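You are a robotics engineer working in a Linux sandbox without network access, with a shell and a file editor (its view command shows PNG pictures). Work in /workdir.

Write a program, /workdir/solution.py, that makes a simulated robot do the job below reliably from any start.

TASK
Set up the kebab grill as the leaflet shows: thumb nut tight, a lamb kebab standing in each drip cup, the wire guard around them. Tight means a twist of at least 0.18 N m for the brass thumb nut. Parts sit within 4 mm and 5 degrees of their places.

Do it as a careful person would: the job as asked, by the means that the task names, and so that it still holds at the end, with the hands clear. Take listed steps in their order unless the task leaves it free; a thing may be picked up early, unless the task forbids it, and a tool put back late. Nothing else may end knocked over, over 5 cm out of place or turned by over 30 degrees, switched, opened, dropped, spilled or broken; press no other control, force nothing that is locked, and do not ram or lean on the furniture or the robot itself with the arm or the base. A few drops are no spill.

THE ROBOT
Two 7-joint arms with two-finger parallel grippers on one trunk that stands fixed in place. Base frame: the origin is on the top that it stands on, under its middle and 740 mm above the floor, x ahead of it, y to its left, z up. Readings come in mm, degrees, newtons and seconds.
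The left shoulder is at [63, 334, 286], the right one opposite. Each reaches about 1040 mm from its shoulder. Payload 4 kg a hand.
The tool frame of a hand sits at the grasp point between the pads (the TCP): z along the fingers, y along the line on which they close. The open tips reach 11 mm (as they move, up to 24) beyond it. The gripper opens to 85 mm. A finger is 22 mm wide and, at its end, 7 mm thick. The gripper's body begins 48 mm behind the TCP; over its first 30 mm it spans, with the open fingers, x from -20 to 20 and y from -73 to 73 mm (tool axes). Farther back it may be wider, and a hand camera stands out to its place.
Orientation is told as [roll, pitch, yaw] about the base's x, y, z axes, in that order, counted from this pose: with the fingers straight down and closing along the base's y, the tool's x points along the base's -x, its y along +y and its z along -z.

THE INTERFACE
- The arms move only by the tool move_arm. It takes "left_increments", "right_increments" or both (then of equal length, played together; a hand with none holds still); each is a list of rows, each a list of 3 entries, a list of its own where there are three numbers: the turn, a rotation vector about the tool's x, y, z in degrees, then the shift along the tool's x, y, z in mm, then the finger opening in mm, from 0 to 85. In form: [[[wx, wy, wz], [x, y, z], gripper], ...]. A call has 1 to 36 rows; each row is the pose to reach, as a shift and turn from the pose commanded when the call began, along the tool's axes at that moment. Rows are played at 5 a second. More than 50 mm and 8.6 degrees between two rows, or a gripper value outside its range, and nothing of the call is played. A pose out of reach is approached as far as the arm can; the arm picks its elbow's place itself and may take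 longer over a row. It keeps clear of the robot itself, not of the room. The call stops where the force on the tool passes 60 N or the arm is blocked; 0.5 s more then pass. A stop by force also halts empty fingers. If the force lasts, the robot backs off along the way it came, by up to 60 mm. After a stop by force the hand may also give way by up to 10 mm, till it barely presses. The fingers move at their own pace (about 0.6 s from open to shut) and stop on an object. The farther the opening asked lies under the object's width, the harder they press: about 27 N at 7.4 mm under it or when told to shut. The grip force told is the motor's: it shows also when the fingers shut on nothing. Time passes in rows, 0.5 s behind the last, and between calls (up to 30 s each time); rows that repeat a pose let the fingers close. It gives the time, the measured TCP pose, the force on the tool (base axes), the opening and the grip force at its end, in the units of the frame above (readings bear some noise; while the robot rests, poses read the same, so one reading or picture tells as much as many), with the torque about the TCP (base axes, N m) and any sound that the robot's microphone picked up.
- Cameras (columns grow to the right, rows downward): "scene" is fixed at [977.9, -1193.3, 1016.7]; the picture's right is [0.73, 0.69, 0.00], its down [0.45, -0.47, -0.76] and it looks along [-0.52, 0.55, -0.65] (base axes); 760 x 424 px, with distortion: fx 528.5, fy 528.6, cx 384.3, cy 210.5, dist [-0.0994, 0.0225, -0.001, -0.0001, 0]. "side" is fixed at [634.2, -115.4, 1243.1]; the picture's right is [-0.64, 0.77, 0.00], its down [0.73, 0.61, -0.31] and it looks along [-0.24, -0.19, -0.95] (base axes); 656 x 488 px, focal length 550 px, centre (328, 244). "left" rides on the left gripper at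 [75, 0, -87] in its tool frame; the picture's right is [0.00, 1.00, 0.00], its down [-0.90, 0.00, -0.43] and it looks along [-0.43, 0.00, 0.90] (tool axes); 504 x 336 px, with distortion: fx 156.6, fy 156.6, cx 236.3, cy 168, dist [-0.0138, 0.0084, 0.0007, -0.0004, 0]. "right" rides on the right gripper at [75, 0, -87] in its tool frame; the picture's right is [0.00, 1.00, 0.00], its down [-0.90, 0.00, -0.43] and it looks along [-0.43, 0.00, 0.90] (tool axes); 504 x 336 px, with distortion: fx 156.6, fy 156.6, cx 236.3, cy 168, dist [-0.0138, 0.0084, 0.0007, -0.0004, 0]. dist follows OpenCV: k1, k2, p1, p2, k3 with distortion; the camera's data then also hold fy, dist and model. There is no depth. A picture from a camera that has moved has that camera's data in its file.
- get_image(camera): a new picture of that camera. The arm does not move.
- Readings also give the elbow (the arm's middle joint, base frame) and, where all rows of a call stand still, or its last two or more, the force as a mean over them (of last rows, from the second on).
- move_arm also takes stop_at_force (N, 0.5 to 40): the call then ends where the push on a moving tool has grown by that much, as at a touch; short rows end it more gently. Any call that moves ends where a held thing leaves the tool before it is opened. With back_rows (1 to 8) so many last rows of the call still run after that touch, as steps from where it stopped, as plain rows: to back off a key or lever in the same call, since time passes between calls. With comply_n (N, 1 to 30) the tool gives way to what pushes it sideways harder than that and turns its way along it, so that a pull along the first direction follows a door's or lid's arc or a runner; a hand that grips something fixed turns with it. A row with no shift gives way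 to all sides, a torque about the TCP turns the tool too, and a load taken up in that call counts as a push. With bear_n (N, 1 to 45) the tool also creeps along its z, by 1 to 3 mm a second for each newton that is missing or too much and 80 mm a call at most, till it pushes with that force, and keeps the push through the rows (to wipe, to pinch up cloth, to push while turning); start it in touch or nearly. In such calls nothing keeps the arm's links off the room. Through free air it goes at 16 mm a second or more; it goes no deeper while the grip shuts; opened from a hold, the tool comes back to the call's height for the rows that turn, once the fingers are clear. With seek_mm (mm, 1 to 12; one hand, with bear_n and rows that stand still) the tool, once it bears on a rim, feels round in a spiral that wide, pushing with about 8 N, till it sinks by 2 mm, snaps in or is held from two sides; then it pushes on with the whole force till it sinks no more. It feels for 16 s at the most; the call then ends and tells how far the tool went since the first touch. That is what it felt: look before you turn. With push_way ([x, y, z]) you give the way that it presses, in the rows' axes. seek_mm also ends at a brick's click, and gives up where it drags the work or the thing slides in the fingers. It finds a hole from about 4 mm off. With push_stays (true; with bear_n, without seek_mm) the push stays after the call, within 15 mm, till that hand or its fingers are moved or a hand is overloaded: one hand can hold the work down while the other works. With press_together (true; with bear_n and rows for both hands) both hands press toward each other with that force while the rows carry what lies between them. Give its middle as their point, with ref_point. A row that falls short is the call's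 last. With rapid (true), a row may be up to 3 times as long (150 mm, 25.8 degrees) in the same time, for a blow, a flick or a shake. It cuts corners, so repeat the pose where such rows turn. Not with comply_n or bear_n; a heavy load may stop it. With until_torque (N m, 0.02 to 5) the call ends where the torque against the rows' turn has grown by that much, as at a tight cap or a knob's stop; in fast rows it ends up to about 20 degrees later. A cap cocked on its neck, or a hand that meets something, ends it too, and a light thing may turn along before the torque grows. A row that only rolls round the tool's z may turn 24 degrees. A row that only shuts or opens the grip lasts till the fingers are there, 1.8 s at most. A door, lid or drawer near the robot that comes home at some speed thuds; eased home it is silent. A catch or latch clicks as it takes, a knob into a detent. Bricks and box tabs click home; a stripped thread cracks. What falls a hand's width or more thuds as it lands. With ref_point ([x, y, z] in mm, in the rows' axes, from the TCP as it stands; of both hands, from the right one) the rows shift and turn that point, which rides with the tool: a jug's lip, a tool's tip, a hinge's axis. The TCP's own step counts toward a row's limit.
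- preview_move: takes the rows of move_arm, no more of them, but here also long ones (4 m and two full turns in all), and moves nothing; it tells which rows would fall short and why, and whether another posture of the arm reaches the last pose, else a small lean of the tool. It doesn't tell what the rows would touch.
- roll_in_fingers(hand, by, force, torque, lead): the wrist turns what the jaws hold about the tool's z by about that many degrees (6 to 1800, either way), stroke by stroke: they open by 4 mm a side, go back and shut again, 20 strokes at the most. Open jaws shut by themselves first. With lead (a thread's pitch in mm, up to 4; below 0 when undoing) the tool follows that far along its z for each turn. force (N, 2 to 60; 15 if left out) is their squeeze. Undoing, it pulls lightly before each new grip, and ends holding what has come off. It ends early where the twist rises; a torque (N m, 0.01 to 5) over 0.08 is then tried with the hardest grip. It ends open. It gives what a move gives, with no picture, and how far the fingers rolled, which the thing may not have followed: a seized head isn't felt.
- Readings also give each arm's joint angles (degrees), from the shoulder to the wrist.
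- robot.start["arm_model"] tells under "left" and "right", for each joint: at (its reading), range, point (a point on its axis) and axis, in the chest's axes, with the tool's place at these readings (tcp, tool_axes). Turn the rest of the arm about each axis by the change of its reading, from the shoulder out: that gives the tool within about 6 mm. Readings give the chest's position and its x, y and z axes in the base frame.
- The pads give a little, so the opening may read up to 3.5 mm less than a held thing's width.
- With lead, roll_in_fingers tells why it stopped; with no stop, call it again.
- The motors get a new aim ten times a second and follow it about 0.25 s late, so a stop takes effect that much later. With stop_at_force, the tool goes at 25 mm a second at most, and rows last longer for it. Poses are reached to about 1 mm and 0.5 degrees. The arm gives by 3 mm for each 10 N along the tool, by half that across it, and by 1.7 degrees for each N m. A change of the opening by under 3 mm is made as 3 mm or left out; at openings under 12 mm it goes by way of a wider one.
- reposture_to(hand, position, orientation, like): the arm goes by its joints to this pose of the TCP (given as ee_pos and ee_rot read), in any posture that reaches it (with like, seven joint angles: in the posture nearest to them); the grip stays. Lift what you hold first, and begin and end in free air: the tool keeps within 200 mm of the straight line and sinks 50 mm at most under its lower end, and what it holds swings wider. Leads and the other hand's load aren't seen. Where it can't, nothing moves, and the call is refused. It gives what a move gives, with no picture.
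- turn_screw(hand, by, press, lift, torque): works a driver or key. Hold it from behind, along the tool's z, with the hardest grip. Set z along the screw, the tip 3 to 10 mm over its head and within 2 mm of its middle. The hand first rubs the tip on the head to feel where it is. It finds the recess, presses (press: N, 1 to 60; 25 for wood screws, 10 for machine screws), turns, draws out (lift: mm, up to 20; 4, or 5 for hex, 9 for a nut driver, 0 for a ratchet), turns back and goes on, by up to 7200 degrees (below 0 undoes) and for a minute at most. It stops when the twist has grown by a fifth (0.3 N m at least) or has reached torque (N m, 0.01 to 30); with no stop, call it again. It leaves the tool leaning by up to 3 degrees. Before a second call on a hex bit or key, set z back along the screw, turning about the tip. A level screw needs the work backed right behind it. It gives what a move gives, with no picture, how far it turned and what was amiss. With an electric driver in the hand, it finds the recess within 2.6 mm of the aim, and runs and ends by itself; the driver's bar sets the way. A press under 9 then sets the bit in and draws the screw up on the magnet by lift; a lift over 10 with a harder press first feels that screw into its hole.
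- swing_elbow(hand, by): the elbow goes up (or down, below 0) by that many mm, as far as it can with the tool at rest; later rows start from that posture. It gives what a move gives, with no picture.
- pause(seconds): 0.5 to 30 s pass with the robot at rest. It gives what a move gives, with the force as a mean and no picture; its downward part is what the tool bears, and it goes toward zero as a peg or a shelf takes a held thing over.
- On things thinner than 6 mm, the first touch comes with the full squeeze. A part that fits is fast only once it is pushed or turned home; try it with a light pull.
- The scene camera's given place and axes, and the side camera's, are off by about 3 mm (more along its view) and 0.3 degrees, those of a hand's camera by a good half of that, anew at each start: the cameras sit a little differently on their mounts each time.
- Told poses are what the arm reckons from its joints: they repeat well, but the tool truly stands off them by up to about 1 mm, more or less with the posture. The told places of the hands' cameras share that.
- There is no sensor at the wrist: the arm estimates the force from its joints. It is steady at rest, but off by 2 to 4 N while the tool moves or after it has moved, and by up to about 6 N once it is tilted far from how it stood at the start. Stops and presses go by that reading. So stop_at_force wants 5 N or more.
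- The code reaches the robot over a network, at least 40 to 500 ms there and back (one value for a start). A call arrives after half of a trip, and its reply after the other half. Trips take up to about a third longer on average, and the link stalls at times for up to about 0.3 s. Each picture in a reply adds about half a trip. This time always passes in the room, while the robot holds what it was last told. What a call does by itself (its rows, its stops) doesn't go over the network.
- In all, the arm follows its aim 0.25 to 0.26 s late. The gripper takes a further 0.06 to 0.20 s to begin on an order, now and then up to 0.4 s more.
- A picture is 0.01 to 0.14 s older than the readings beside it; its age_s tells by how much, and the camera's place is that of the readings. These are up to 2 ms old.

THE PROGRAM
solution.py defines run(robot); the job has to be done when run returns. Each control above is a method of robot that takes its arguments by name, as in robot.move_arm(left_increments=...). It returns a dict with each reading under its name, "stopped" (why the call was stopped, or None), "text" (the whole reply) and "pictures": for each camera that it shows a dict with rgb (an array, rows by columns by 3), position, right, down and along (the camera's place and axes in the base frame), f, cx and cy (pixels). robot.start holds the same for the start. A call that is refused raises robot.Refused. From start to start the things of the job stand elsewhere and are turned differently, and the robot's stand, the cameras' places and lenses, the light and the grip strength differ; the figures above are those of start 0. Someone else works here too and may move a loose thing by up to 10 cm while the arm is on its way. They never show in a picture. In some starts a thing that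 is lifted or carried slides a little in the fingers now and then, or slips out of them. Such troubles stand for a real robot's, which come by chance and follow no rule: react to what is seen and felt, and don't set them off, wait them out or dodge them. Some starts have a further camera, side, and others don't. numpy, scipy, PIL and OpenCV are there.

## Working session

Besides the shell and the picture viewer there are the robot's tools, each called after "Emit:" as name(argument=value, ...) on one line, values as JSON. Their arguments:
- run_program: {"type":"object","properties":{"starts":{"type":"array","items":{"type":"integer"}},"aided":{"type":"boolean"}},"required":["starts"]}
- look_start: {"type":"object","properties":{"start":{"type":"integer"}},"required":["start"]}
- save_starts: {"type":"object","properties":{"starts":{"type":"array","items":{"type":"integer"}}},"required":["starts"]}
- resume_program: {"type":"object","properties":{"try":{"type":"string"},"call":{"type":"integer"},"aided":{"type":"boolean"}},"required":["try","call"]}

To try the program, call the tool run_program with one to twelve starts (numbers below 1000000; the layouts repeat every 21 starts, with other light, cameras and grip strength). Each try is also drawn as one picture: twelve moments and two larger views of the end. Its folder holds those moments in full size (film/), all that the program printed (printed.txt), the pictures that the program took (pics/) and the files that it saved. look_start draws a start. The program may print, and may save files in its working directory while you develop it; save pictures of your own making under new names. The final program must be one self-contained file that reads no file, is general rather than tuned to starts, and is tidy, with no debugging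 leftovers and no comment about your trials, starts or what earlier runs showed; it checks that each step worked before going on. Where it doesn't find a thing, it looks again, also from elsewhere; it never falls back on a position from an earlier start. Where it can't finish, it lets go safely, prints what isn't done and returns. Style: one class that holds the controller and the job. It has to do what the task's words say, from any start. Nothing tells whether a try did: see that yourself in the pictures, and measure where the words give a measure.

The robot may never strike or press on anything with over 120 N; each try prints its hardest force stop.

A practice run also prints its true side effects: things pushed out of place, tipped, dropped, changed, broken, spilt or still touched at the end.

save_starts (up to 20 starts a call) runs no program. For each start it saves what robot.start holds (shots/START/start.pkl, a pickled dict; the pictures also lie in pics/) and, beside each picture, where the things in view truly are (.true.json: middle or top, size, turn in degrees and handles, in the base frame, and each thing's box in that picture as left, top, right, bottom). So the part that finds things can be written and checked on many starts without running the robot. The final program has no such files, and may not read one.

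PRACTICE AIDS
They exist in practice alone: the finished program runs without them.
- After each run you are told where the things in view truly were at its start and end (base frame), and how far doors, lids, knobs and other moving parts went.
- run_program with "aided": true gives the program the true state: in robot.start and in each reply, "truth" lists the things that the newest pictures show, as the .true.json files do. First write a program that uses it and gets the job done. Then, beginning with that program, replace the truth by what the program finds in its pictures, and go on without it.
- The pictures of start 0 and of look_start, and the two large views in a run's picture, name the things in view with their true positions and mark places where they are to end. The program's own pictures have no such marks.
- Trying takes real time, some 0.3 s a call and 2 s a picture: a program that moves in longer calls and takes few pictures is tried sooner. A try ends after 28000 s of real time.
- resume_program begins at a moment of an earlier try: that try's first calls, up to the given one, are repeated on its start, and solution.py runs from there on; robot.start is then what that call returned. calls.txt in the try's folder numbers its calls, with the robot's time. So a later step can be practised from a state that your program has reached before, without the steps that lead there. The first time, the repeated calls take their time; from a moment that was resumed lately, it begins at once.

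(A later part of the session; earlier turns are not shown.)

```bash
cd /workdir; cat dev/src/2_plan.py; cat dev/trace.py
```

```text
    # ---------------------------------------------------------------- planning grips

    def part_posts(self, part):
        foot, axis = part.pose[:3, 3], part.pose[:3, 2]
        lean = np.hypot(*axis[:2])
        posts = []
        for radius, low, high in SHAPES[part.kind]:
            count = int(lean * (high - low) / 10) + 1
            for along in low + (np.arange(count) + .5) * (high - low) / count:
                x, y, z = foot + along * axis
                half = (high - low) / count / 2
                posts.append((x, y, radius + half * lean / 2, -1., z + half * abs(axis[2]) + radius * lean))
        if part.kind == 'guard':
            posts += [(*(foot + side * 104 * part.pose[:3, 0])[:2], 19., -1., foot[2] + 148) for side in (-1, 1)]
        return posts

    def posts(self, hand, skip=None, moving=False):
        """Everything that stands about, as upright cylinders (x, y, radius, from, to)."""
        posts = self.robot_posts(hand, moving) + self.unknown
        if self.grill is not None:
            x, y = self.grill[:2]
            posts += [(x, y, BASE_RADIUS, -1., PLATE_Z - 6), (x, y, 8.5, -1., 178.), (x, y, 3., -1., STUD_Z)]
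            posts += [(*seat[:2], 21., -1., SEAT_Z) for seat in self.seats(self.grill, self.front)]
        for part in self.parts:
            if part is not skip and not any(part is load for load in self.load.values()):
                posts += self.part_posts(part)
        return posts

    @classmethod
    def seats(cls, grill, front):
        return grill[..., None, :] + SEAT_CIRCLE * cls.flat(np.add.outer(front, np.arange(SEATS) * 360 / SEATS))

    def floor(self, points, grow=0.):
        """The height of the top under the given points, or of the board, the rack or the plate on it."""
        height = np.zeros(points.shape[:-1])
        for slab, half, top in ((self.board, BOARD_HALF, BOARD_Z), (self.rack, RACK_HALF, RACK_Z)):
            if slab is not None:
                x, y, _ = np.moveaxis((points - slab[:3, 3]) @ slab[:3, :3], -1, 0)
                height = np.where((abs(x) < half[0] + grow) & (abs(y) < half[1] + grow), top, height)
        if self.grill is not None:
            x, y, _ = np.moveaxis(points - self.grill, -1, 0)
            height = np.where(np.hypot(x, y) < PLATE_RADIUS + grow, PLATE_Z, height)
        return height

    def sunk(self, poses, points, grow=0.):
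        """For each pose, how deep the lowest of the points is under the floor."""
        body = self.apply(poses, points)
        return (self.floor(body, grow) - body[..., 2]).max(axis=-1)

    def grip_frame(self, kind, tilt, rise=0.):
        """The tool in a part's frame, the camera toward x, leaning by `tilt`."""
        grip, angle = GRIPS[kind], np.radians(max(abs(tilt), .01))
        middle, slope = (grip.length - rise) / 2, np.tan(angle)
        corner = -(max(-middle / slope, middle * slope - 2 * PAD_HALF / np.cos(angle)) + middle * slope) / 2
        tip = [np.copysign(1, tilt) * (corner - PAD_HALF * np.cos(angle)), 0., grip.low + rise + PAD_HALF * np.sin(angle)]
        axes = self.facing(0., tilt)
        return self.frame(tip - self.tip_reach(grip.width) * axes[:, 2], axes)

    def alike(self, kind, pose):
        """The poses at which a part looks the same as at `pose`."""
        poses = pose @ self.frame(axes=self.spin(np.arange(0., 360., 180. if kind == 'guard' else 10.)))
        if kind == 'tube' and pose[2, 2] < .5:
            return np.r_[poses, poses @ self.frame(130 * UP, self.turn([180., 0., 0.]))]
        return poses

    def usual_grips(self, kind):
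        """The ways to hold an upright part; the guard is held by its top wire, between two kebabs."""
        usual = GRIPS[kind]
        if kind == 'guard':
            frames = [(0., self.frame(GUARD_RADIUS * self.flat(angle) + 156.5 * UP, self.facing(angle + side)))
                      for angle in (np.arange(SEATS) + .5) * 360 / SEATS - 90 for side in (-90, 90)
                      if abs(self.wrap(angle, 180.)) > 25]
        else:
            frames = [(.08 * abs(abs(tilt) - abs(usual.tilts[0])) + rise + (tilt < 0), self.grip_frame(kind, tilt, rise))
                      for tilt in usual.tilts for rise in (0., 2.5)]
        return [Item(cost=cost, local=local, gap=usual.gap, width=usual.width, shut=usual.shut, pivot=usual.low, odd=False)
                for cost, local in frames]

    def odd_grips(self, part, zones, cramped=False):
        """For each of the zones of a part as it lies, and each tilt of the tool, the grip with the longest contact.
        In a cramped spot the fingers open less, and the hand leans sideways."""
        solid, poses = [(0., 0., *drum) for drum in SHAPES[part.kind]], self.alike(part.kind, part.pose)[:36]
        rolls, more = ([-2, 0, 2, 16, 18, 20], 10.) if cramped else ([0, 18], 18.)
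        poses = poses[(abs(poses[:, 2, 1]).argmin() + np.array(rolls)) % 36]
        sides, depths = (grid.ravel() for grid in np.meshgrid(np.linspace(-9., 9., 9), [1.5, 3., 4.5, 6.5, 10., 15.]))
        grips = {}
        for low, high, width in zones:
            tip, pivot, meat = self.tip_reach(width), (low + high) / 2, part.kind == 'kebab' and width > 20
            floor = self.floor(self.apply(part.pose, pivot * UP[None]), -3.)[0] + 1.5
            shut, spread = (np.vstack([self.box_points(box, 8.) for box in self.finger_boxes(gap)]) for gap in (width + 4, width + more))
            touched = np.stack(np.meshgrid([-2., 0., 2.], [0.], np.arange(low + .5, high)), -1).reshape(-1, 3)
            for pose, tilt in itertools.product(poses, np.arange(-180., 180., 15. if meat else 7.5)):
                axes = self.facing(0., tilt)
                if pose[2, :3] @ axes[:, 2] > -.3:
                    continue
                frames = self.frame(pivot * UP - np.c_[sides, 0 * sides, tip - depths] @ axes.T, axes)
                x, _, z = np.moveaxis(self.apply(np.linalg.inv(frames), touched), -1, 0)
                contact = ((abs(x) < PAD_HALF - 1) & (z < tip - 1) & (z > tip - 36)).sum(axis=1) / 3
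                costs = .5 * np.maximum(10 - contact, 0) + 3 * (1 - contact / (high - low)) + .05 * abs(sides) + .05 * abs(depths - 6)
                for index in np.argsort(costs):
                    way = self.shifted(frames[index], np.multiply.outer([0., 12., 24.], pose[2, :3]))
                    fingers = np.vstack([self.apply(way[0], shut), *self.apply(way, spread)])
                    if contact[index] > 3 and self.apply(pose, fingers)[:, 2].min() > floor and self.distance(fingers[None], solid) > 1:
                        grips[low, tilt, index] = Item(
                            cost=costs[index] + meat * (10 + abs(pivot - 90) / 15), local=frames[index], gap=width + more, width=width,
                            shut=None if meat else max(GRIPS[part.kind].shut, width - 6.5), pivot=pivot, tilt=tilt, odd=True)
                        break
        return list(grips.values())

    def onward_grips(self, part):
        """The grips with which a part can go straight to its place. A kebab's tip has to be in the camera's sight."""
        if part.kind == 'kebab' and not self.stands('kebab', part.pose):
            return [Item(**dict(vars(grip), cost=grip.cost + .3 * max(abs(grip.tilt) - 45, 0) + 6 * (grip.tilt < 0)))
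                    for grip in self.odd_grips(part, ZONES['kebab'][:1]) if -50 < grip.tilt < 65]
        return self.usual_grips(part.kind) if part.pose[2, 2] > .5 else []

    def rate(self, hand, poses, lifts, points, posts):
        """How well the tool can come straight down to each pose; under 0 it can't."""
        way = self.shifted(poses[:, None], np.multiply.outer(lifts, UP))
        slack = self.posture(hand, way).slack.min(axis=1)
        score = np.where(slack < 0, slack - 50, slack)
        good = np.flatnonzero(slack >= 0)
        if len(good):
            room = self.clearance(hand, way[good].reshape(-1, 4, 4), points, posts).reshape(len(good), -1).min(axis=1)
            room = np.where(self.sunk(poses[good], points, 3.) > -1., -5., room)
            score[good] = np.minimum(np.minimum(slack[good], 12.), room - 2) + .05 * (
                np.minimum(slack[good], 30.) + np.minimum(room, 30.)) * (room > 2)
        return score

    def best_pick(self, hand, part, grip):
        """The best side to take a part from, and its rating; a side that has failed is a last choice."""
        poses = self.alike(part.kind, part.pose) @ grip.local
        score = self.rate(hand, poses, [0., 20., 45., 75.], self.hand_points(grip.gap, grip.width), self.posts(hand, part))
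        score -= 8 * abs(poses[:, 2, 1]) * (score > 8)
        for miss in self.misses:
            again = (np.linalg.norm(poses[:, :3, 3] - miss[:3, 3], axis=1) < 25) & (abs(poses[:, :3, 1] @ miss[:3, 1]) > .85)
            score[again & (score > 0) & (poses[:, :3, 2] @ miss[:3, 2] > .9)] /= 10
        return score.max(), poses[score.argmax()]

    def best_put(self, hand, part, grip, goal):
        """The best side to put a part down from, and its rating. On a stopover it may fall the last bit."""
        poses, posts = goal.poses @ grip.local, np.array(self.posts(hand, part))
        points, fall = self.hand_points(grip.width + goal.spread, grip.width), 0.
        if not goal.final:
            fall = np.clip(self.sunk(poses, self.box_points([(-11, 11), (-40, 40), (0, self.tip_reach(grip.width))], 99.)) + 2, 0, 9)
            poses = self.shifted(poses, fall[:, None] * UP)
        elif part.kind != 'guard':
            under = (np.hypot(*(posts[:, :2] - goal.pose[:2, 3]).T) < 5) & (posts[:, 2] > 15)
            posts[under, 4] = np.minimum(posts[under, 4], goal.pose[2, 3] - 12)
        score = self.rate(hand, poses, np.linspace(0., goal.drop, 4), points, posts) * (1 - fall / 30)
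        return score.max(), poses[score.argmax()]

    def plan(self, part, grips, goals, hands=HANDS):
        """The best hand, grip and two tool poses that take a part to one of the goals, or None."""
        best = None
        for grip, hand in itertools.product(sorted(grips, key=lambda grip: grip.cost), hands):
            take = None
            for goal in goals:
                if best is not None and best.score > min(15., 1.1 * (take or 15.) + 1.5) - grip.cost - goal.cost:
                    continue
                take, pick = self.best_pick(hand, part, grip) if take is None else (take, pick)
                if take < 0:
                    break
                leave, put = self.best_put(hand, part, grip, goal)
                score = min(take, leave) + .1 * max(take, leave) - grip.cost - goal.cost
                if leave >= 0 and (best is None or score > best.score):
                    best = Item(score=score, part=part, hand=hand, grip=grip, goal=goal, pick=pick, put=put, grips=grips)
        return best

    def goal(self, kind, seat=None, cost=0.):
        """The place of a part on the grill."""
        place = PLACES[kind]
        foot = self.grill if seat is None else self.seats(self.grill, self.front)[seat]
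        if kind == 'kebab':
            foot = self.cups[seat].pose[:3, 3] * [1, 1, 0]
        pose = self.frame(foot + place.z * UP, self.spin(self.front + 90))
        return Item(pose=pose, poses=pose[None] if kind == 'guard' else self.alike(kind, pose), drop=place.drop,
                    entry=place.entry, spread=12., seat=seat, cost=cost, final=True)

    def goals(self, kind):
        """The free places for a kind of part; of the seats, those near a shoulder come first, and those that gave trouble last."""
        if kind not in ('cup', 'kebab'):
            return [self.goal(kind)]
        seats, taken = self.seats(self.grill, self.front), [part.seat for part in self.parts if part.placed and part.kind == kind]
        order = np.argsort(np.min([np.linalg.norm(seats - spot, axis=1) for spot in self.shoulder.values()], axis=0))
        order = sorted(order, key=lambda seat: self.balked.count((kind, seat)))
        return [self.goal(kind, seat, 2. * rank) for rank, seat in enumerate(seat for seat in order if seat not in taken)]

    def resting(self, kind, spots, headings, tilt):
        """Poses of a part that rests on the floor with its middle over the spots, tilted toward the headings."""
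        axes = self.spin(headings) @ self.turn([0., tilt, 0.])
        poses = self.frame(spots - SHAPES[kind][-1][2] / 2 * axes[..., 2], axes)
        return self.shifted(poses, self.sunk(poses, self.part_points(kind))[..., None] * UP)

    def free_poses(self, part):
        """Poses on free level spots, upright or for a kebab lying; first those near, on the board and off the edge."""
        back, right, left = self.area
        spots = self.grid((back + 40, right + 40), (self.grill[0] + 150, left - 40), 50.).reshape(-1, 1, 3)
        costs = (np.linalg.norm(spots - (self.middle(part) + self.grill) / 2, axis=-1) - 100 * (self.floor(spots) == BOARD_Z)
                 + 2 * np.maximum(spots[..., 0] - self.grill[0] - 70, 0))
        headings, tilt = (np.arange(0., 360., 45.), 90.) if part.kind == 'kebab' else (np.zeros(1), 0.)
        poses = self.resting(part.kind, spots[costs.ravel().argsort()], headings, tilt).reshape(-1, 4, 4)
        body = self.apply(poses, self.part_points(part.kind))
        level = np.ptp(np.c_[self.floor(body, 15.), self.floor(body, -15.)], axis=1) == 0
        return poses[level & (self.distance(body, self.posts(HANDS[0], part)) > 35) & (self.floor(body).max(axis=1) <= BOARD_Z)]

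    def stopovers(self, part, goals):
        """A few free spots from which a hand can take the part on to one of the goals."""
        start, stops, grips = part.pose, [], None
        for part.pose in self.free_poses(part)[:80]:
            if all(np.linalg.norm(stop.pose[:3, 3] - part.pose[:3, 3]) > 80 for stop in stops) and len(stops) < 7:
                grips = grips or self.onward_grips(part)
                plan = self.plan(part, grips, goals)
                if plan and plan.score > 2:
                    stops.append(Item(pose=part.pose, spot=self.middle(part) * [1, 1, 0], cost=4 + len(stops) / 2 - plan.score / 4))
        part.pose = start
        return stops

    def relay(self, part, goals):
        """A plan that sets a part down in the open and more upright, so that another grip can take it on."""
        kind, stops, headings = part.kind, self.stopovers(part, goals), np.arange(0., 360., 10.)
        self.tried.append(self.middle(part))
        for cramped in (False, True):
            grips = self.odd_grips(part, ZONES[kind], cramped) + (self.usual_grips(kind) if part.pose[2, 2] > .5 else [])
            for tilts in RESTS[kind]:
                plan = self.plan(part, grips, [
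                    Item(poses=self.alike(kind, stop.pose) if kind == 'kebab' else
                         np.concatenate([self.resting(kind, stop.spot, headings, side) for side in {tilt, -tilt}]),
                         drop=45., spread=40. if kind == 'cup' else 20., cost=stop.cost + .12 * (tilt - tilts[0]), final=False)
                    for tilt in tilts for stop in stops if tilt < 100 or not any(np.hypot(*(stop.spot - spot)[:2]) < 40 for spot in self.tried)])
                if plan:
                    return plan
        return None

    def choose(self, kind):
        """The plan for the next part of a kind: what has fallen comes first. Failing a direct way, the part goes
        to a stopover, and failing that, a small part that is in the way does."""
        goals, plans = self.goals(kind), []
        parts = sorted(self.loose(kind), key=lambda part: not part.fallen)
        for part in parts:
            plan = self.plan(part, self.onward_grips(part), goals)
            if part.fallen and (plan is None or plan.score < -8):
                plan = self.relay(part, goals) or plan
            plans += [plan] if plan else []
            if plan and (part.fallen or plan.score > 9):
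                return plan
        for part in parts:
            plans = plans or [plan for plan in [not part.fallen and self.relay(part, goals)] if plan]
        for other in self.beside(self.middle(parts[0])):
            if other.kind != kind and other.kind in ('ring', 'cap', 'nut', 'cup'):
                plans = plans or [plan for plan in [self.relay(other, self.goals(other.kind))] if plan]
        if not plans:
            raise RuntimeError(f'no hand gets a grip on a {kind}')
        return max(plans, key=lambda plan: plan.score)


# ======== development tracing ========
def _trace():
    import pickle, time, sys
    np.set_printoptions(precision=1, suppress=True, linewidth=220)
    K = KebabGrill
    count, last = [0], [None]
    LOG = open("log.txt", "w")

    def say(s, *a):
        print(file=LOG, flush=True, *[f"[{s.now['time']:.0f}|{time.process_time():.0f}]", *a])

    def pp(p):
        return f"{p.kind}{p.pose[:3, 3]}/{np.degrees(np.arccos(np.clip(p.pose[2, 2], -1, 1))):.0f}"

    def wrap(name, after):
        old = getattr(K, name)

        def new(s, *a, **k):
            pre = {id(x): (x.pose.copy(), getattr(x, 'hold', np.eye(4)).copy()) for x in a if isinstance(x, Item) and hasattr(x, 'kind')}
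            try:
                r = old(s, *a, **k)
            except Exception as e:
                if not hasattr(e, 'told'):
                    say(s, '!!', name, 'raised', repr(e)[:300])
                    e.told = 1
                raise
            after(s, r, pre, *a, **k)
            return r
        setattr(K, name, new)

    def snap(s, camera):
        r = s.robot.get_image(camera=camera)
        count[0] += 1
        f, names = sys._getframe(1), []
        while f:
            if f.f_code.co_name not in ('new', '<listcomp>', 'look'):
                names.append(f.f_code.co_name)
                kind = f.f_locals.get('kind')
                if f.f_code.co_name == 'bring':
                    names = names[:1] + [str(kind)]
                    break
            f = f.f_back
        else:
            names = names[:1]
        state = {k: v for k, v in s.__dict__.items() if k not in ('robot', 'now')}
        now = {k: v for k, v in s.now.items() if k not in ('pictures', 'arm_model')}
        pickle.dump(dict(now, pictures=r['pictures'], truth=r.get('truth'), state=state), open(f"{count[0]:03d}_{'_'.join(names)}.pkl", 'wb'))
        v = s.view_of(r['pictures'][camera], camera)
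        v.n = count[0]
        last[0] = v
        return v
    K.snap = snap

    def scores(s, p, views):
        return np.array([100 * s.shows([v], p.kind, p.pose) for v in views]).round()

    def held(s, h):
        L = s.now
        return f"op {L[h + '_opening']} F {L[h + '_force']} stop {(L['stopped'] or '')[:90]}"

    def slab(f):
        return None if f is None else (f[:2, 3].round().tolist(), round(float(KebabGrill.bearing(f[:3, 0]))))

    wrap('find_grill', lambda s, r, pre, *a: say(s, 'grill', s.grill, round(s.front, 1)))
    wrap('calibrate', lambda s, r, pre, h, v: say(s, 'cal', h, len(v), s.mount[h][:3, 3], s.grill, round(s.front, 1)))
    wrap('fit_anyhow', lambda s, r, pre, v, k, p, keep: say(s, 'anyhow', [x.n for x in v], pp(s.part(k, *r)), 'mid', s.middle(s.part(k, *r)), '%.2f' % r[1]))
    wrap('choose', lambda s, r, pre, k: say(s, '== choose', pp(r.part), f'seat {r.goal.seat}' if r.goal.final else 'RELAY ' + pp(s.part(k, r.put @ np.linalg.inv(r.grip.local), 0)), r.hand,
                                         f'score {r.score:.1f} lean {np.degrees(np.arccos(min(1, -r.pick[2, 2]))):.0f}>{np.degrees(np.arccos(min(1, -r.put[2, 2]))):.0f}', 'ODD w%.0f' % r.grip.width if r.grip.odd else ''))
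    wrap('examine', lambda s, r, pre, p, v: say(s, 'examine', [x.n for x in v], pp(p), 'moved', p.pose[:3, 3] - pre[id(p)][0][:3, 3], scores(s, p, v)))
    wrap('take', lambda s, r, pre, pl: say(s, 'take', 'ok' if r else '!! REPLAN', held(s, pl.hand)))
    wrap('find_tip', lambda s, r, pre, h, p, t: say(s, 'tip', count[0], None if p.hole is None else p.hole - p.pose[:3, 3], 'foot moved', p.hold[:3, 3] - pre[id(p)][1][:3, 3]))
    wrap('refit_hold', lambda s, r, pre, p, v: say(s, 'hold', v.n, 'foot moved', p.hold[:3, 3] - pre[id(p)][1][:3, 3], 'turned', s.swing(pre[id(p)][1][:3, 2], p.hold[:3, 2]), round(100 * s.match(v, p.kind, (v.tool @ p.hold)[None], .7)[0])))
    wrap('track', lambda s, r, pre, v: say(s, 'track', v and v[0].n, s.grill, '%.1f went %.1f' % (s.front, r), '!! MOVED' * bool(r > 5)))
    wrap('lower', lambda s, r, pre, h, g, z, st: (r or z < 0) and say(s, 'lower', 'height %.1f' % s.height(h, g), held(s, h)[:60], '' if s.height(h, g) < PLACES[s.load[h].kind].slack else '!! HIGH'))
    wrap('feel_in', lambda s, r, pre, h: say(s, 'seek', [l for l in s.now['text'].split('\n') if 'first touch' in l], held(s, h)))
    wrap('seated', lambda s, r, pre, p: say(s, 'seated', count[0], pp(p), p.pose[:3, 3] - s.goal(p.kind, p.seat).pose[:3, 3], scores(s, p, [last[0]]), '' if r else '!! NOT SEATED'))
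    wrap('tighten', lambda s, r, pre, h, p: say(s, 'tight', r, s.now[h + '_ee_pos'], s.now[h + '_joint angles']))
    wrap('follow', lambda s, r, pre, h, g: r or say(s, '!! no way', h, s.aim[h][:3, 3], g[:3, 3]))
    wrap('still_there', lambda s, r, pre, p, v: r or say(s, '-- gone', pp(p), scores(s, p, v)))
    wrap('survey', lambda s, r, pre: say(s, 'parts', slab(s.board), slab(s.rack), ' '.join(f'{pp(p)}:{p.score:.2f}' for p in s.parts)))
    wrap('search', lambda s, r, pre, p: say(s, '-- search', p, count[0], 'fallen', [pp(p) for p in s.parts if p.fallen and not p.placed], 'missing', [k for k in PLACES if s.missing(k)]))
    for name in ('unload', 'set_down'):
        wrap(name, lambda s, r, pre, *a, name=name: say(s, '--', name, count[0], s.doubt and pp(s.doubt)))
    wrap('bring', lambda *a: None)
    play0, run0 = K.play, K.run

    class Cap(BaseException):
        pass

    def play(s, *a, **k):
        if s.now['time'] > CAP:
            raise Cap()
        return play0(s, *a, **k)

    def run(s):
        try:
            run0(s)
        except Cap:
            print('TIME CAP')
    K.play, K.run = play, run
    wrap('run', lambda s, r, pre: say(s, 'END', ' '.join(f'{k}:{s.wanted(k)}' for k in PLACES)))


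CAP = 2100
_trace()
```

```bash
cd /workdir; cat dev/src/3_vision.py dev/src/4_find.py
```

```text
    # ---------------------------------------------------------------- pictures

    def view_of(self, picture, camera):
        """A picture with its lens and its place. That of a hand's camera is reckoned from the tool's pose, so that both agree."""
        axes = np.array([picture['right'], picture['down'], picture['along']], float).T
        left, _, right = np.linalg.svd(axes)
        view = Item(camera=camera, rgb=np.asarray(picture['rgb'], np.float32),
                    told=self.frame(picture['position'], left @ right),
                    focal=np.array([picture['f'], picture.get('fy', picture['f'])]),
                    centre=np.array([picture['cx'], picture['cy']]) - .5,
                    dist=np.array(picture.get('dist', [0.] * 5), float))
        if camera in HANDS:
            view.tool, view.gap = self.pose(camera), self.now[camera + '_opening']
            view.told[:3, 3] = self.apply(view.tool, CAMERA[None])[0]
        view.pose = view.told @ self.mount.get(camera, np.eye(4))
        return view

    @staticmethod
    def lens(view, local):
        """Pixels of points given in the camera's frame; those out of its field land far outside."""
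        depth = np.maximum(local[..., 2], 1e-3)
        x, y = np.clip(local[..., 0] / depth, -2.5, 2.5), np.clip(local[..., 1] / depth, -2.5, 2.5)
        k1, k2, p1, p2, k3 = view.dist
        square = x * x + y * y
        scale = 1 + square * (k1 + square * (k2 + square * k3))
        bent = np.stack([x * scale + 2 * p1 * x * y + p2 * (square + 2 * x * x),
                         y * scale + 2 * p2 * x * y + p1 * (square + 2 * y * y)], -1)
        field = 1.3 * np.sum((np.array(view.rgb.shape[1::-1]) / 2 / view.focal) ** 2)
        return np.where((square < field)[..., None], bent * view.focal + view.centre, -99.)

    @classmethod
    def project(cls, view, points):
        return cls.lens(view, (points - view.pose[:3, 3]) @ view.pose[:3, :3])

    @staticmethod
    def on_level(view, pixels, height):
        """Where the rays of the pixels meet a level plane."""
        matrix = np.diag([*view.focal, 1.])
        matrix[:2, 2] = view.centre
        plain = cv2.undistortPoints(np.asarray(pixels, float).reshape(-1, 1, 2), matrix, view.dist)[:, 0]
        rays = np.c_[plain, np.ones(len(plain))] @ view.pose[:3, :3].T
        return view.pose[:3, 3] + rays * (height - view.pose[2, 3]) / np.minimum(rays[:, 2:], -1e-3)

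    @staticmethod
    def sample(image, pixels):
        """The image between its pixels; 0 outside."""
        spots = pixels.reshape(-1, 2).astype(np.float32)
        grid = np.zeros((-(-len(spots) // 512), 512, 2), np.float32)
        grid.reshape(-1, 2)[:len(spots)] = spots
        values = cv2.remap(image, grid, None, cv2.INTER_LINEAR)
        return values.reshape((-1,) + image.shape[2:])[:len(spots)].reshape(pixels.shape[:-1] + image.shape[2:])

    @staticmethod
    def blur(image, sigma):
        return cv2.GaussianBlur(image, (0, 0), sigma)

    @staticmethod
    def climb(score, start, spread, rounds=14, count=120):
        """Maximise a function of many trial vectors at once by narrowing random trials."""
        chance = np.random.default_rng(0)
        middle, spread = np.array(start, float), np.diag(np.square(np.array(spread, float)))
        best, top = middle, -np.inf
        for _ in range(rounds):
            trials = chance.multivariate_normal(middle, spread, count, method='eigh')
            trials[0], trials[1] = middle, best
            values = score(trials)
            elite = trials[np.argsort(values)[-count // 8:]]
            best, top = elite[-1], values.max()
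            spread = .3 * spread + .7 * (elite - middle).T @ (elite - middle) / len(elite)
            middle = elite.mean(axis=0)
        return best, top

    def snap(self, camera):
        self.now = {**self.now, **self.robot.get_image(camera=camera)}
        return self.view_of(self.now['pictures'][camera], camera)

    def in_sight(self, view):
        """1 for the pixels that the fingers don't cover, else 0."""
        if not hasattr(view, 'sight'):
            view.sight = np.ones(view.rgb.shape[:2], np.float32)
            if view.camera in HANDS:
                for box in self.finger_boxes(np.clip(view.gap, 0, 85)):
                    pixels = self.project(view, self.apply(view.tool, self.box_points(box, 4.)))
                    pixels = pixels[pixels[:, 0] > -99].round().astype(np.int32)
                    cv2.fillConvexPoly(view.sight, cv2.convexHull(pixels), 0.)
            view.sight = cv2.erode(view.sight, np.ones((3, 3)), borderValue=0)
        return view.sight

    def viewpoints(self, target, distance, hands, heading, slant, side):
        """Hands and poses from which their cameras look down on `target`, the best first."""
        headings, tilts, rays = (grid.ravel() for grid in np.meshgrid(
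            np.arange(0., 360., 15.), [-25., -10., 5., 20., 35.], [0., 12., 22.]))
        axes = self.facing(headings, tilts)
        ray = (axes @ np.c_[-np.sin(np.radians(rays)), 0 * rays, np.cos(np.radians(rays))][..., None])[..., 0]
        poses = self.frame(target - distance * ray - axes @ CAMERA, axes)
        cost = .3 * abs(np.degrees(np.arccos(np.clip(-ray[:, 2], -1, 1))) - slant) + .1 * abs(rays - 12) + .03 * abs(tilts)
        if heading is not None:
            cost += .15 * abs(self.wrap(headings - heading, 180.))
        if side is not None:
            cost += .15 * abs(self.wrap(self.bearing(-ray) - side))
        spots = []
        for hand in hands:
            score = self.rate(hand, self.shifted(poses, -15 * UP), [0.], self.body_points(hand), self.posts(hand))
            roll = abs(self.posture(hand, poses).roll - self.posture(hand, self.aim[hand]).roll)
            merit = score - cost - .015 * roll + 3 * (hand == self.busy)
            spots += [Item(merit=merit[index], hand=hand, pose=poses[index]) for index in np.flatnonzero(score > 0)]
        return sorted(spots, key=lambda spot: -spot.merit)

    def look(self, target, distance, hands=HANDS, heading=None, slant=0., side=None):
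        """A list with a picture of `target` from a hand's camera; empty if no hand gets there.
        The camera keeps near the line of `heading`, and looks down at `slant` from `side`."""
        for spot in self.viewpoints(target, distance, hands, heading, slant, side)[:20:4]:
            if self.travel(spot.hand, spot.pose):
                return [self.snap(spot.hand)]
        return []
    # ---------------------------------------------------------------- finding the grill

    @classmethod
    def hue(cls, view, name):
        """How much each pixel looks like the named stuff."""
        if not hasattr(view, name):
            red, green, blue = np.moveaxis(cls.blur(view.rgb, .6), -1, 0)
            if name == 'orange':
                value = np.clip((red - blue) / (red + 12) - .45, 0, .3) / .3 * (green > .25 * red) * (green < .68 * red)
            elif name == 'brass':
                value = np.minimum((red + green) / 2 - blue, 2 * (green - blue)) / (green + 40)
            elif name == 'seat':
                shine = green - .3 * red - .4 * blue
                value = np.tanh((shine - cls.blur(shine, 2.5)) / (.3 * cls.blur(green, 4.) + 5))
            elif name == 'meat':
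                value = np.clip((red - green) / (red + 12) - .35, 0, .2) / .2 * (green < 1.15 * blue + 4)
            elif name == 'pale':
                value = np.tanh(2 * np.log((red + green + 20) / (np.median(red + green) + 20)) - 8 * np.maximum(blue / (red + 5) - .85, 0))
            elif name == 'black':
                value = np.clip((1.15 * np.median(red) - red) / (.5 * np.median(red)), 0, 1)
            elif name == 'green':
                value = np.clip((green - red) / (green + 12) * 4 + .3, 0, 1) * (green > blue)
            elif name == 'steel':
                value = np.log(blue + 12)
            elif name == 'warmth':
                value = (red - blue) / (red + blue + 20)
            else:
                value = np.log(red + green + blue + 30)
            setattr(view, name, value.astype(np.float32))
        return getattr(view, name)

    def spot_grill(self, views, middle=(450., 0.), reach=(450., 1100.)):
        """The likeliest place of the base, an orange rim round a dark plate, and how well it shows."""
        grid = self.grid(np.subtract(middle[:2], reach), np.add(middle[:2], reach), 10.).reshape(-1, 1, 3)
        around = self.flat(np.arange(0., 360., 15.))
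        total = np.zeros(len(grid))
        for view in views:
            orange = self.blur(self.hue(view, 'orange'), 1.)
            rim, plate, outside = (self.sample(orange, self.project(view, grid + radius * around + z * UP)).mean(axis=1)
                                   for radius, z in ((102., 36.), (42., PLATE_Z), (150., 20.)))
            total += np.maximum(rim - plate - outside, 0)
        return grid[total.argmax(), 0], total.max()

    def seat_score(self, view, seats):
        """How well a brass ring shows at each of the given seats."""
        rings = seats[..., None, :] + SEAT_RADIUS * self.flat(np.arange(0., 360., 12.)) + SEAT_Z * UP
        return self.sample(self.hue(view, 'seat') * self.in_sight(view), self.project(view, rings)).mean(axis=-1)

    def fit_seats(self, views, spread, start=None):
        """The middle of the ring of seats, the bearing of one of them and how well they show."""
        free, start = [seat for seat in range(SEATS) if seat not in self.cups], self.grill if start is None else start
        base = np.linalg.inv(self.frame(self.grill, self.spin(self.front)))

        def score(trials):
            grills, fronts = start + trials * [1, 1, 0], self.front + trials[:, 2]
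            total = -.01 * ((trials / spread) ** 2).sum(axis=1)
            for view in views:
                if free:
                    total += self.seat_score(view, self.seats(grills, fronts)[:, free]).sum(axis=1) / len(views)
                for cup in self.cups.values():
                    total += self.match(view, 'cup', self.frame(grills, self.spin(fronts)) @ base @ cup.pose, .7) / len(views)
            return total

        best, top = self.climb(score, np.zeros(3), spread, 12, 80 if spread[0] < 5 else 400)
        return start + best * [1, 1, 0], self.front + self.wrap(best[2], 360 / SEATS), top

    def track(self, views):
        """Follow the base and what is on it, for it is light and easily moved. Returns how far it went."""
        views = [view for view in self.witnesses(views, self.grill + PLATE_Z * UP, 3) if self.sights(view, self.grill) > .2] or views[:1]
        grill, front, shows = self.fit_seats(views, [2., 2., 1.])
        if shows < 1.8:
            near = self.fit_seats(views, [12., 12., 8.])
            far = self.fit_seats(views, [12., 12., 15.], self.spot_grill(views, self.grill, 140.)[0])
            wide = far if far[2] > max(near[2] + .5, shows + .8, 1.6) else near
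            caps = [part.pose for part in self.parts if part.kind == 'cap' and part.placed]
            if wide[2] > shows + .3 and all(self.shows(views, 'cap', self.shifted(cap, wide[0] - self.grill))
                                            > self.shows(views, 'cap', cap) + .15 for cap in caps):
                grill, front, shows = wide
        if shows < 1.:
            return 0.
        change = self.frame(grill, self.spin(front)) @ np.linalg.inv(self.frame(self.grill, self.spin(self.front)))
        for part in self.parts:
            part.pose = change @ part.pose if part.placed else part.pose
        went = np.linalg.norm(grill - self.grill) + abs(front - self.front)
        self.grill, self.front = grill, front
        return went

    def seen_seats(self, view, seats):
        """Each seat where the picture has it, and how well it shows."""
        fits = [self.climb(lambda trials: self.seat_score(view, np.c_[trials, 0 * trials[:, 0]]), seat[:2], [1., 1.], 7, 48)
                for seat in seats]
        return np.array([[*best, 0.] for best, _ in fits]), np.array([top for _, top in fits])

    def calibrate(self, hand, views):
        """Find how the hand's camera sits on its mount from pictures of the seats, the wrist turned between them."""
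        marks = []
        for view in views:
            seats, shows = self.seen_seats(view, self.seats(*self.fit_seats([view], [2., 2., 1.5])[:2]))
            good = shows > .7 * np.median(shows)
            marks.append((view, good, self.project(view, seats[good] + SEAT_Z * UP)))

        def misfit(guess):
            mount = self.frame(guess[:3], self.turn(guess[3:6]))
            seats = self.seats(self.grill + [*guess[6:8], 0.], self.front + guess[8]) + SEAT_Z * UP
            errors = [self.lens(view, self.apply(np.linalg.inv(view.told @ mount), seats[good])) - pixels
                      for view, good, pixels in marks]
            return np.concatenate([np.vstack(errors).ravel() / .3, guess[:3] / 1.5, guess[3:6] / .15])

        result = optimize.least_squares(misfit, np.zeros(9), loss='soft_l1')
        best = result.x
        self.mount[hand] = self.frame(best[:3], self.turn(best[3:6]))
        self.grill, self.front = self.grill + [*best[6:8], 0.], self.front + best[8]
```

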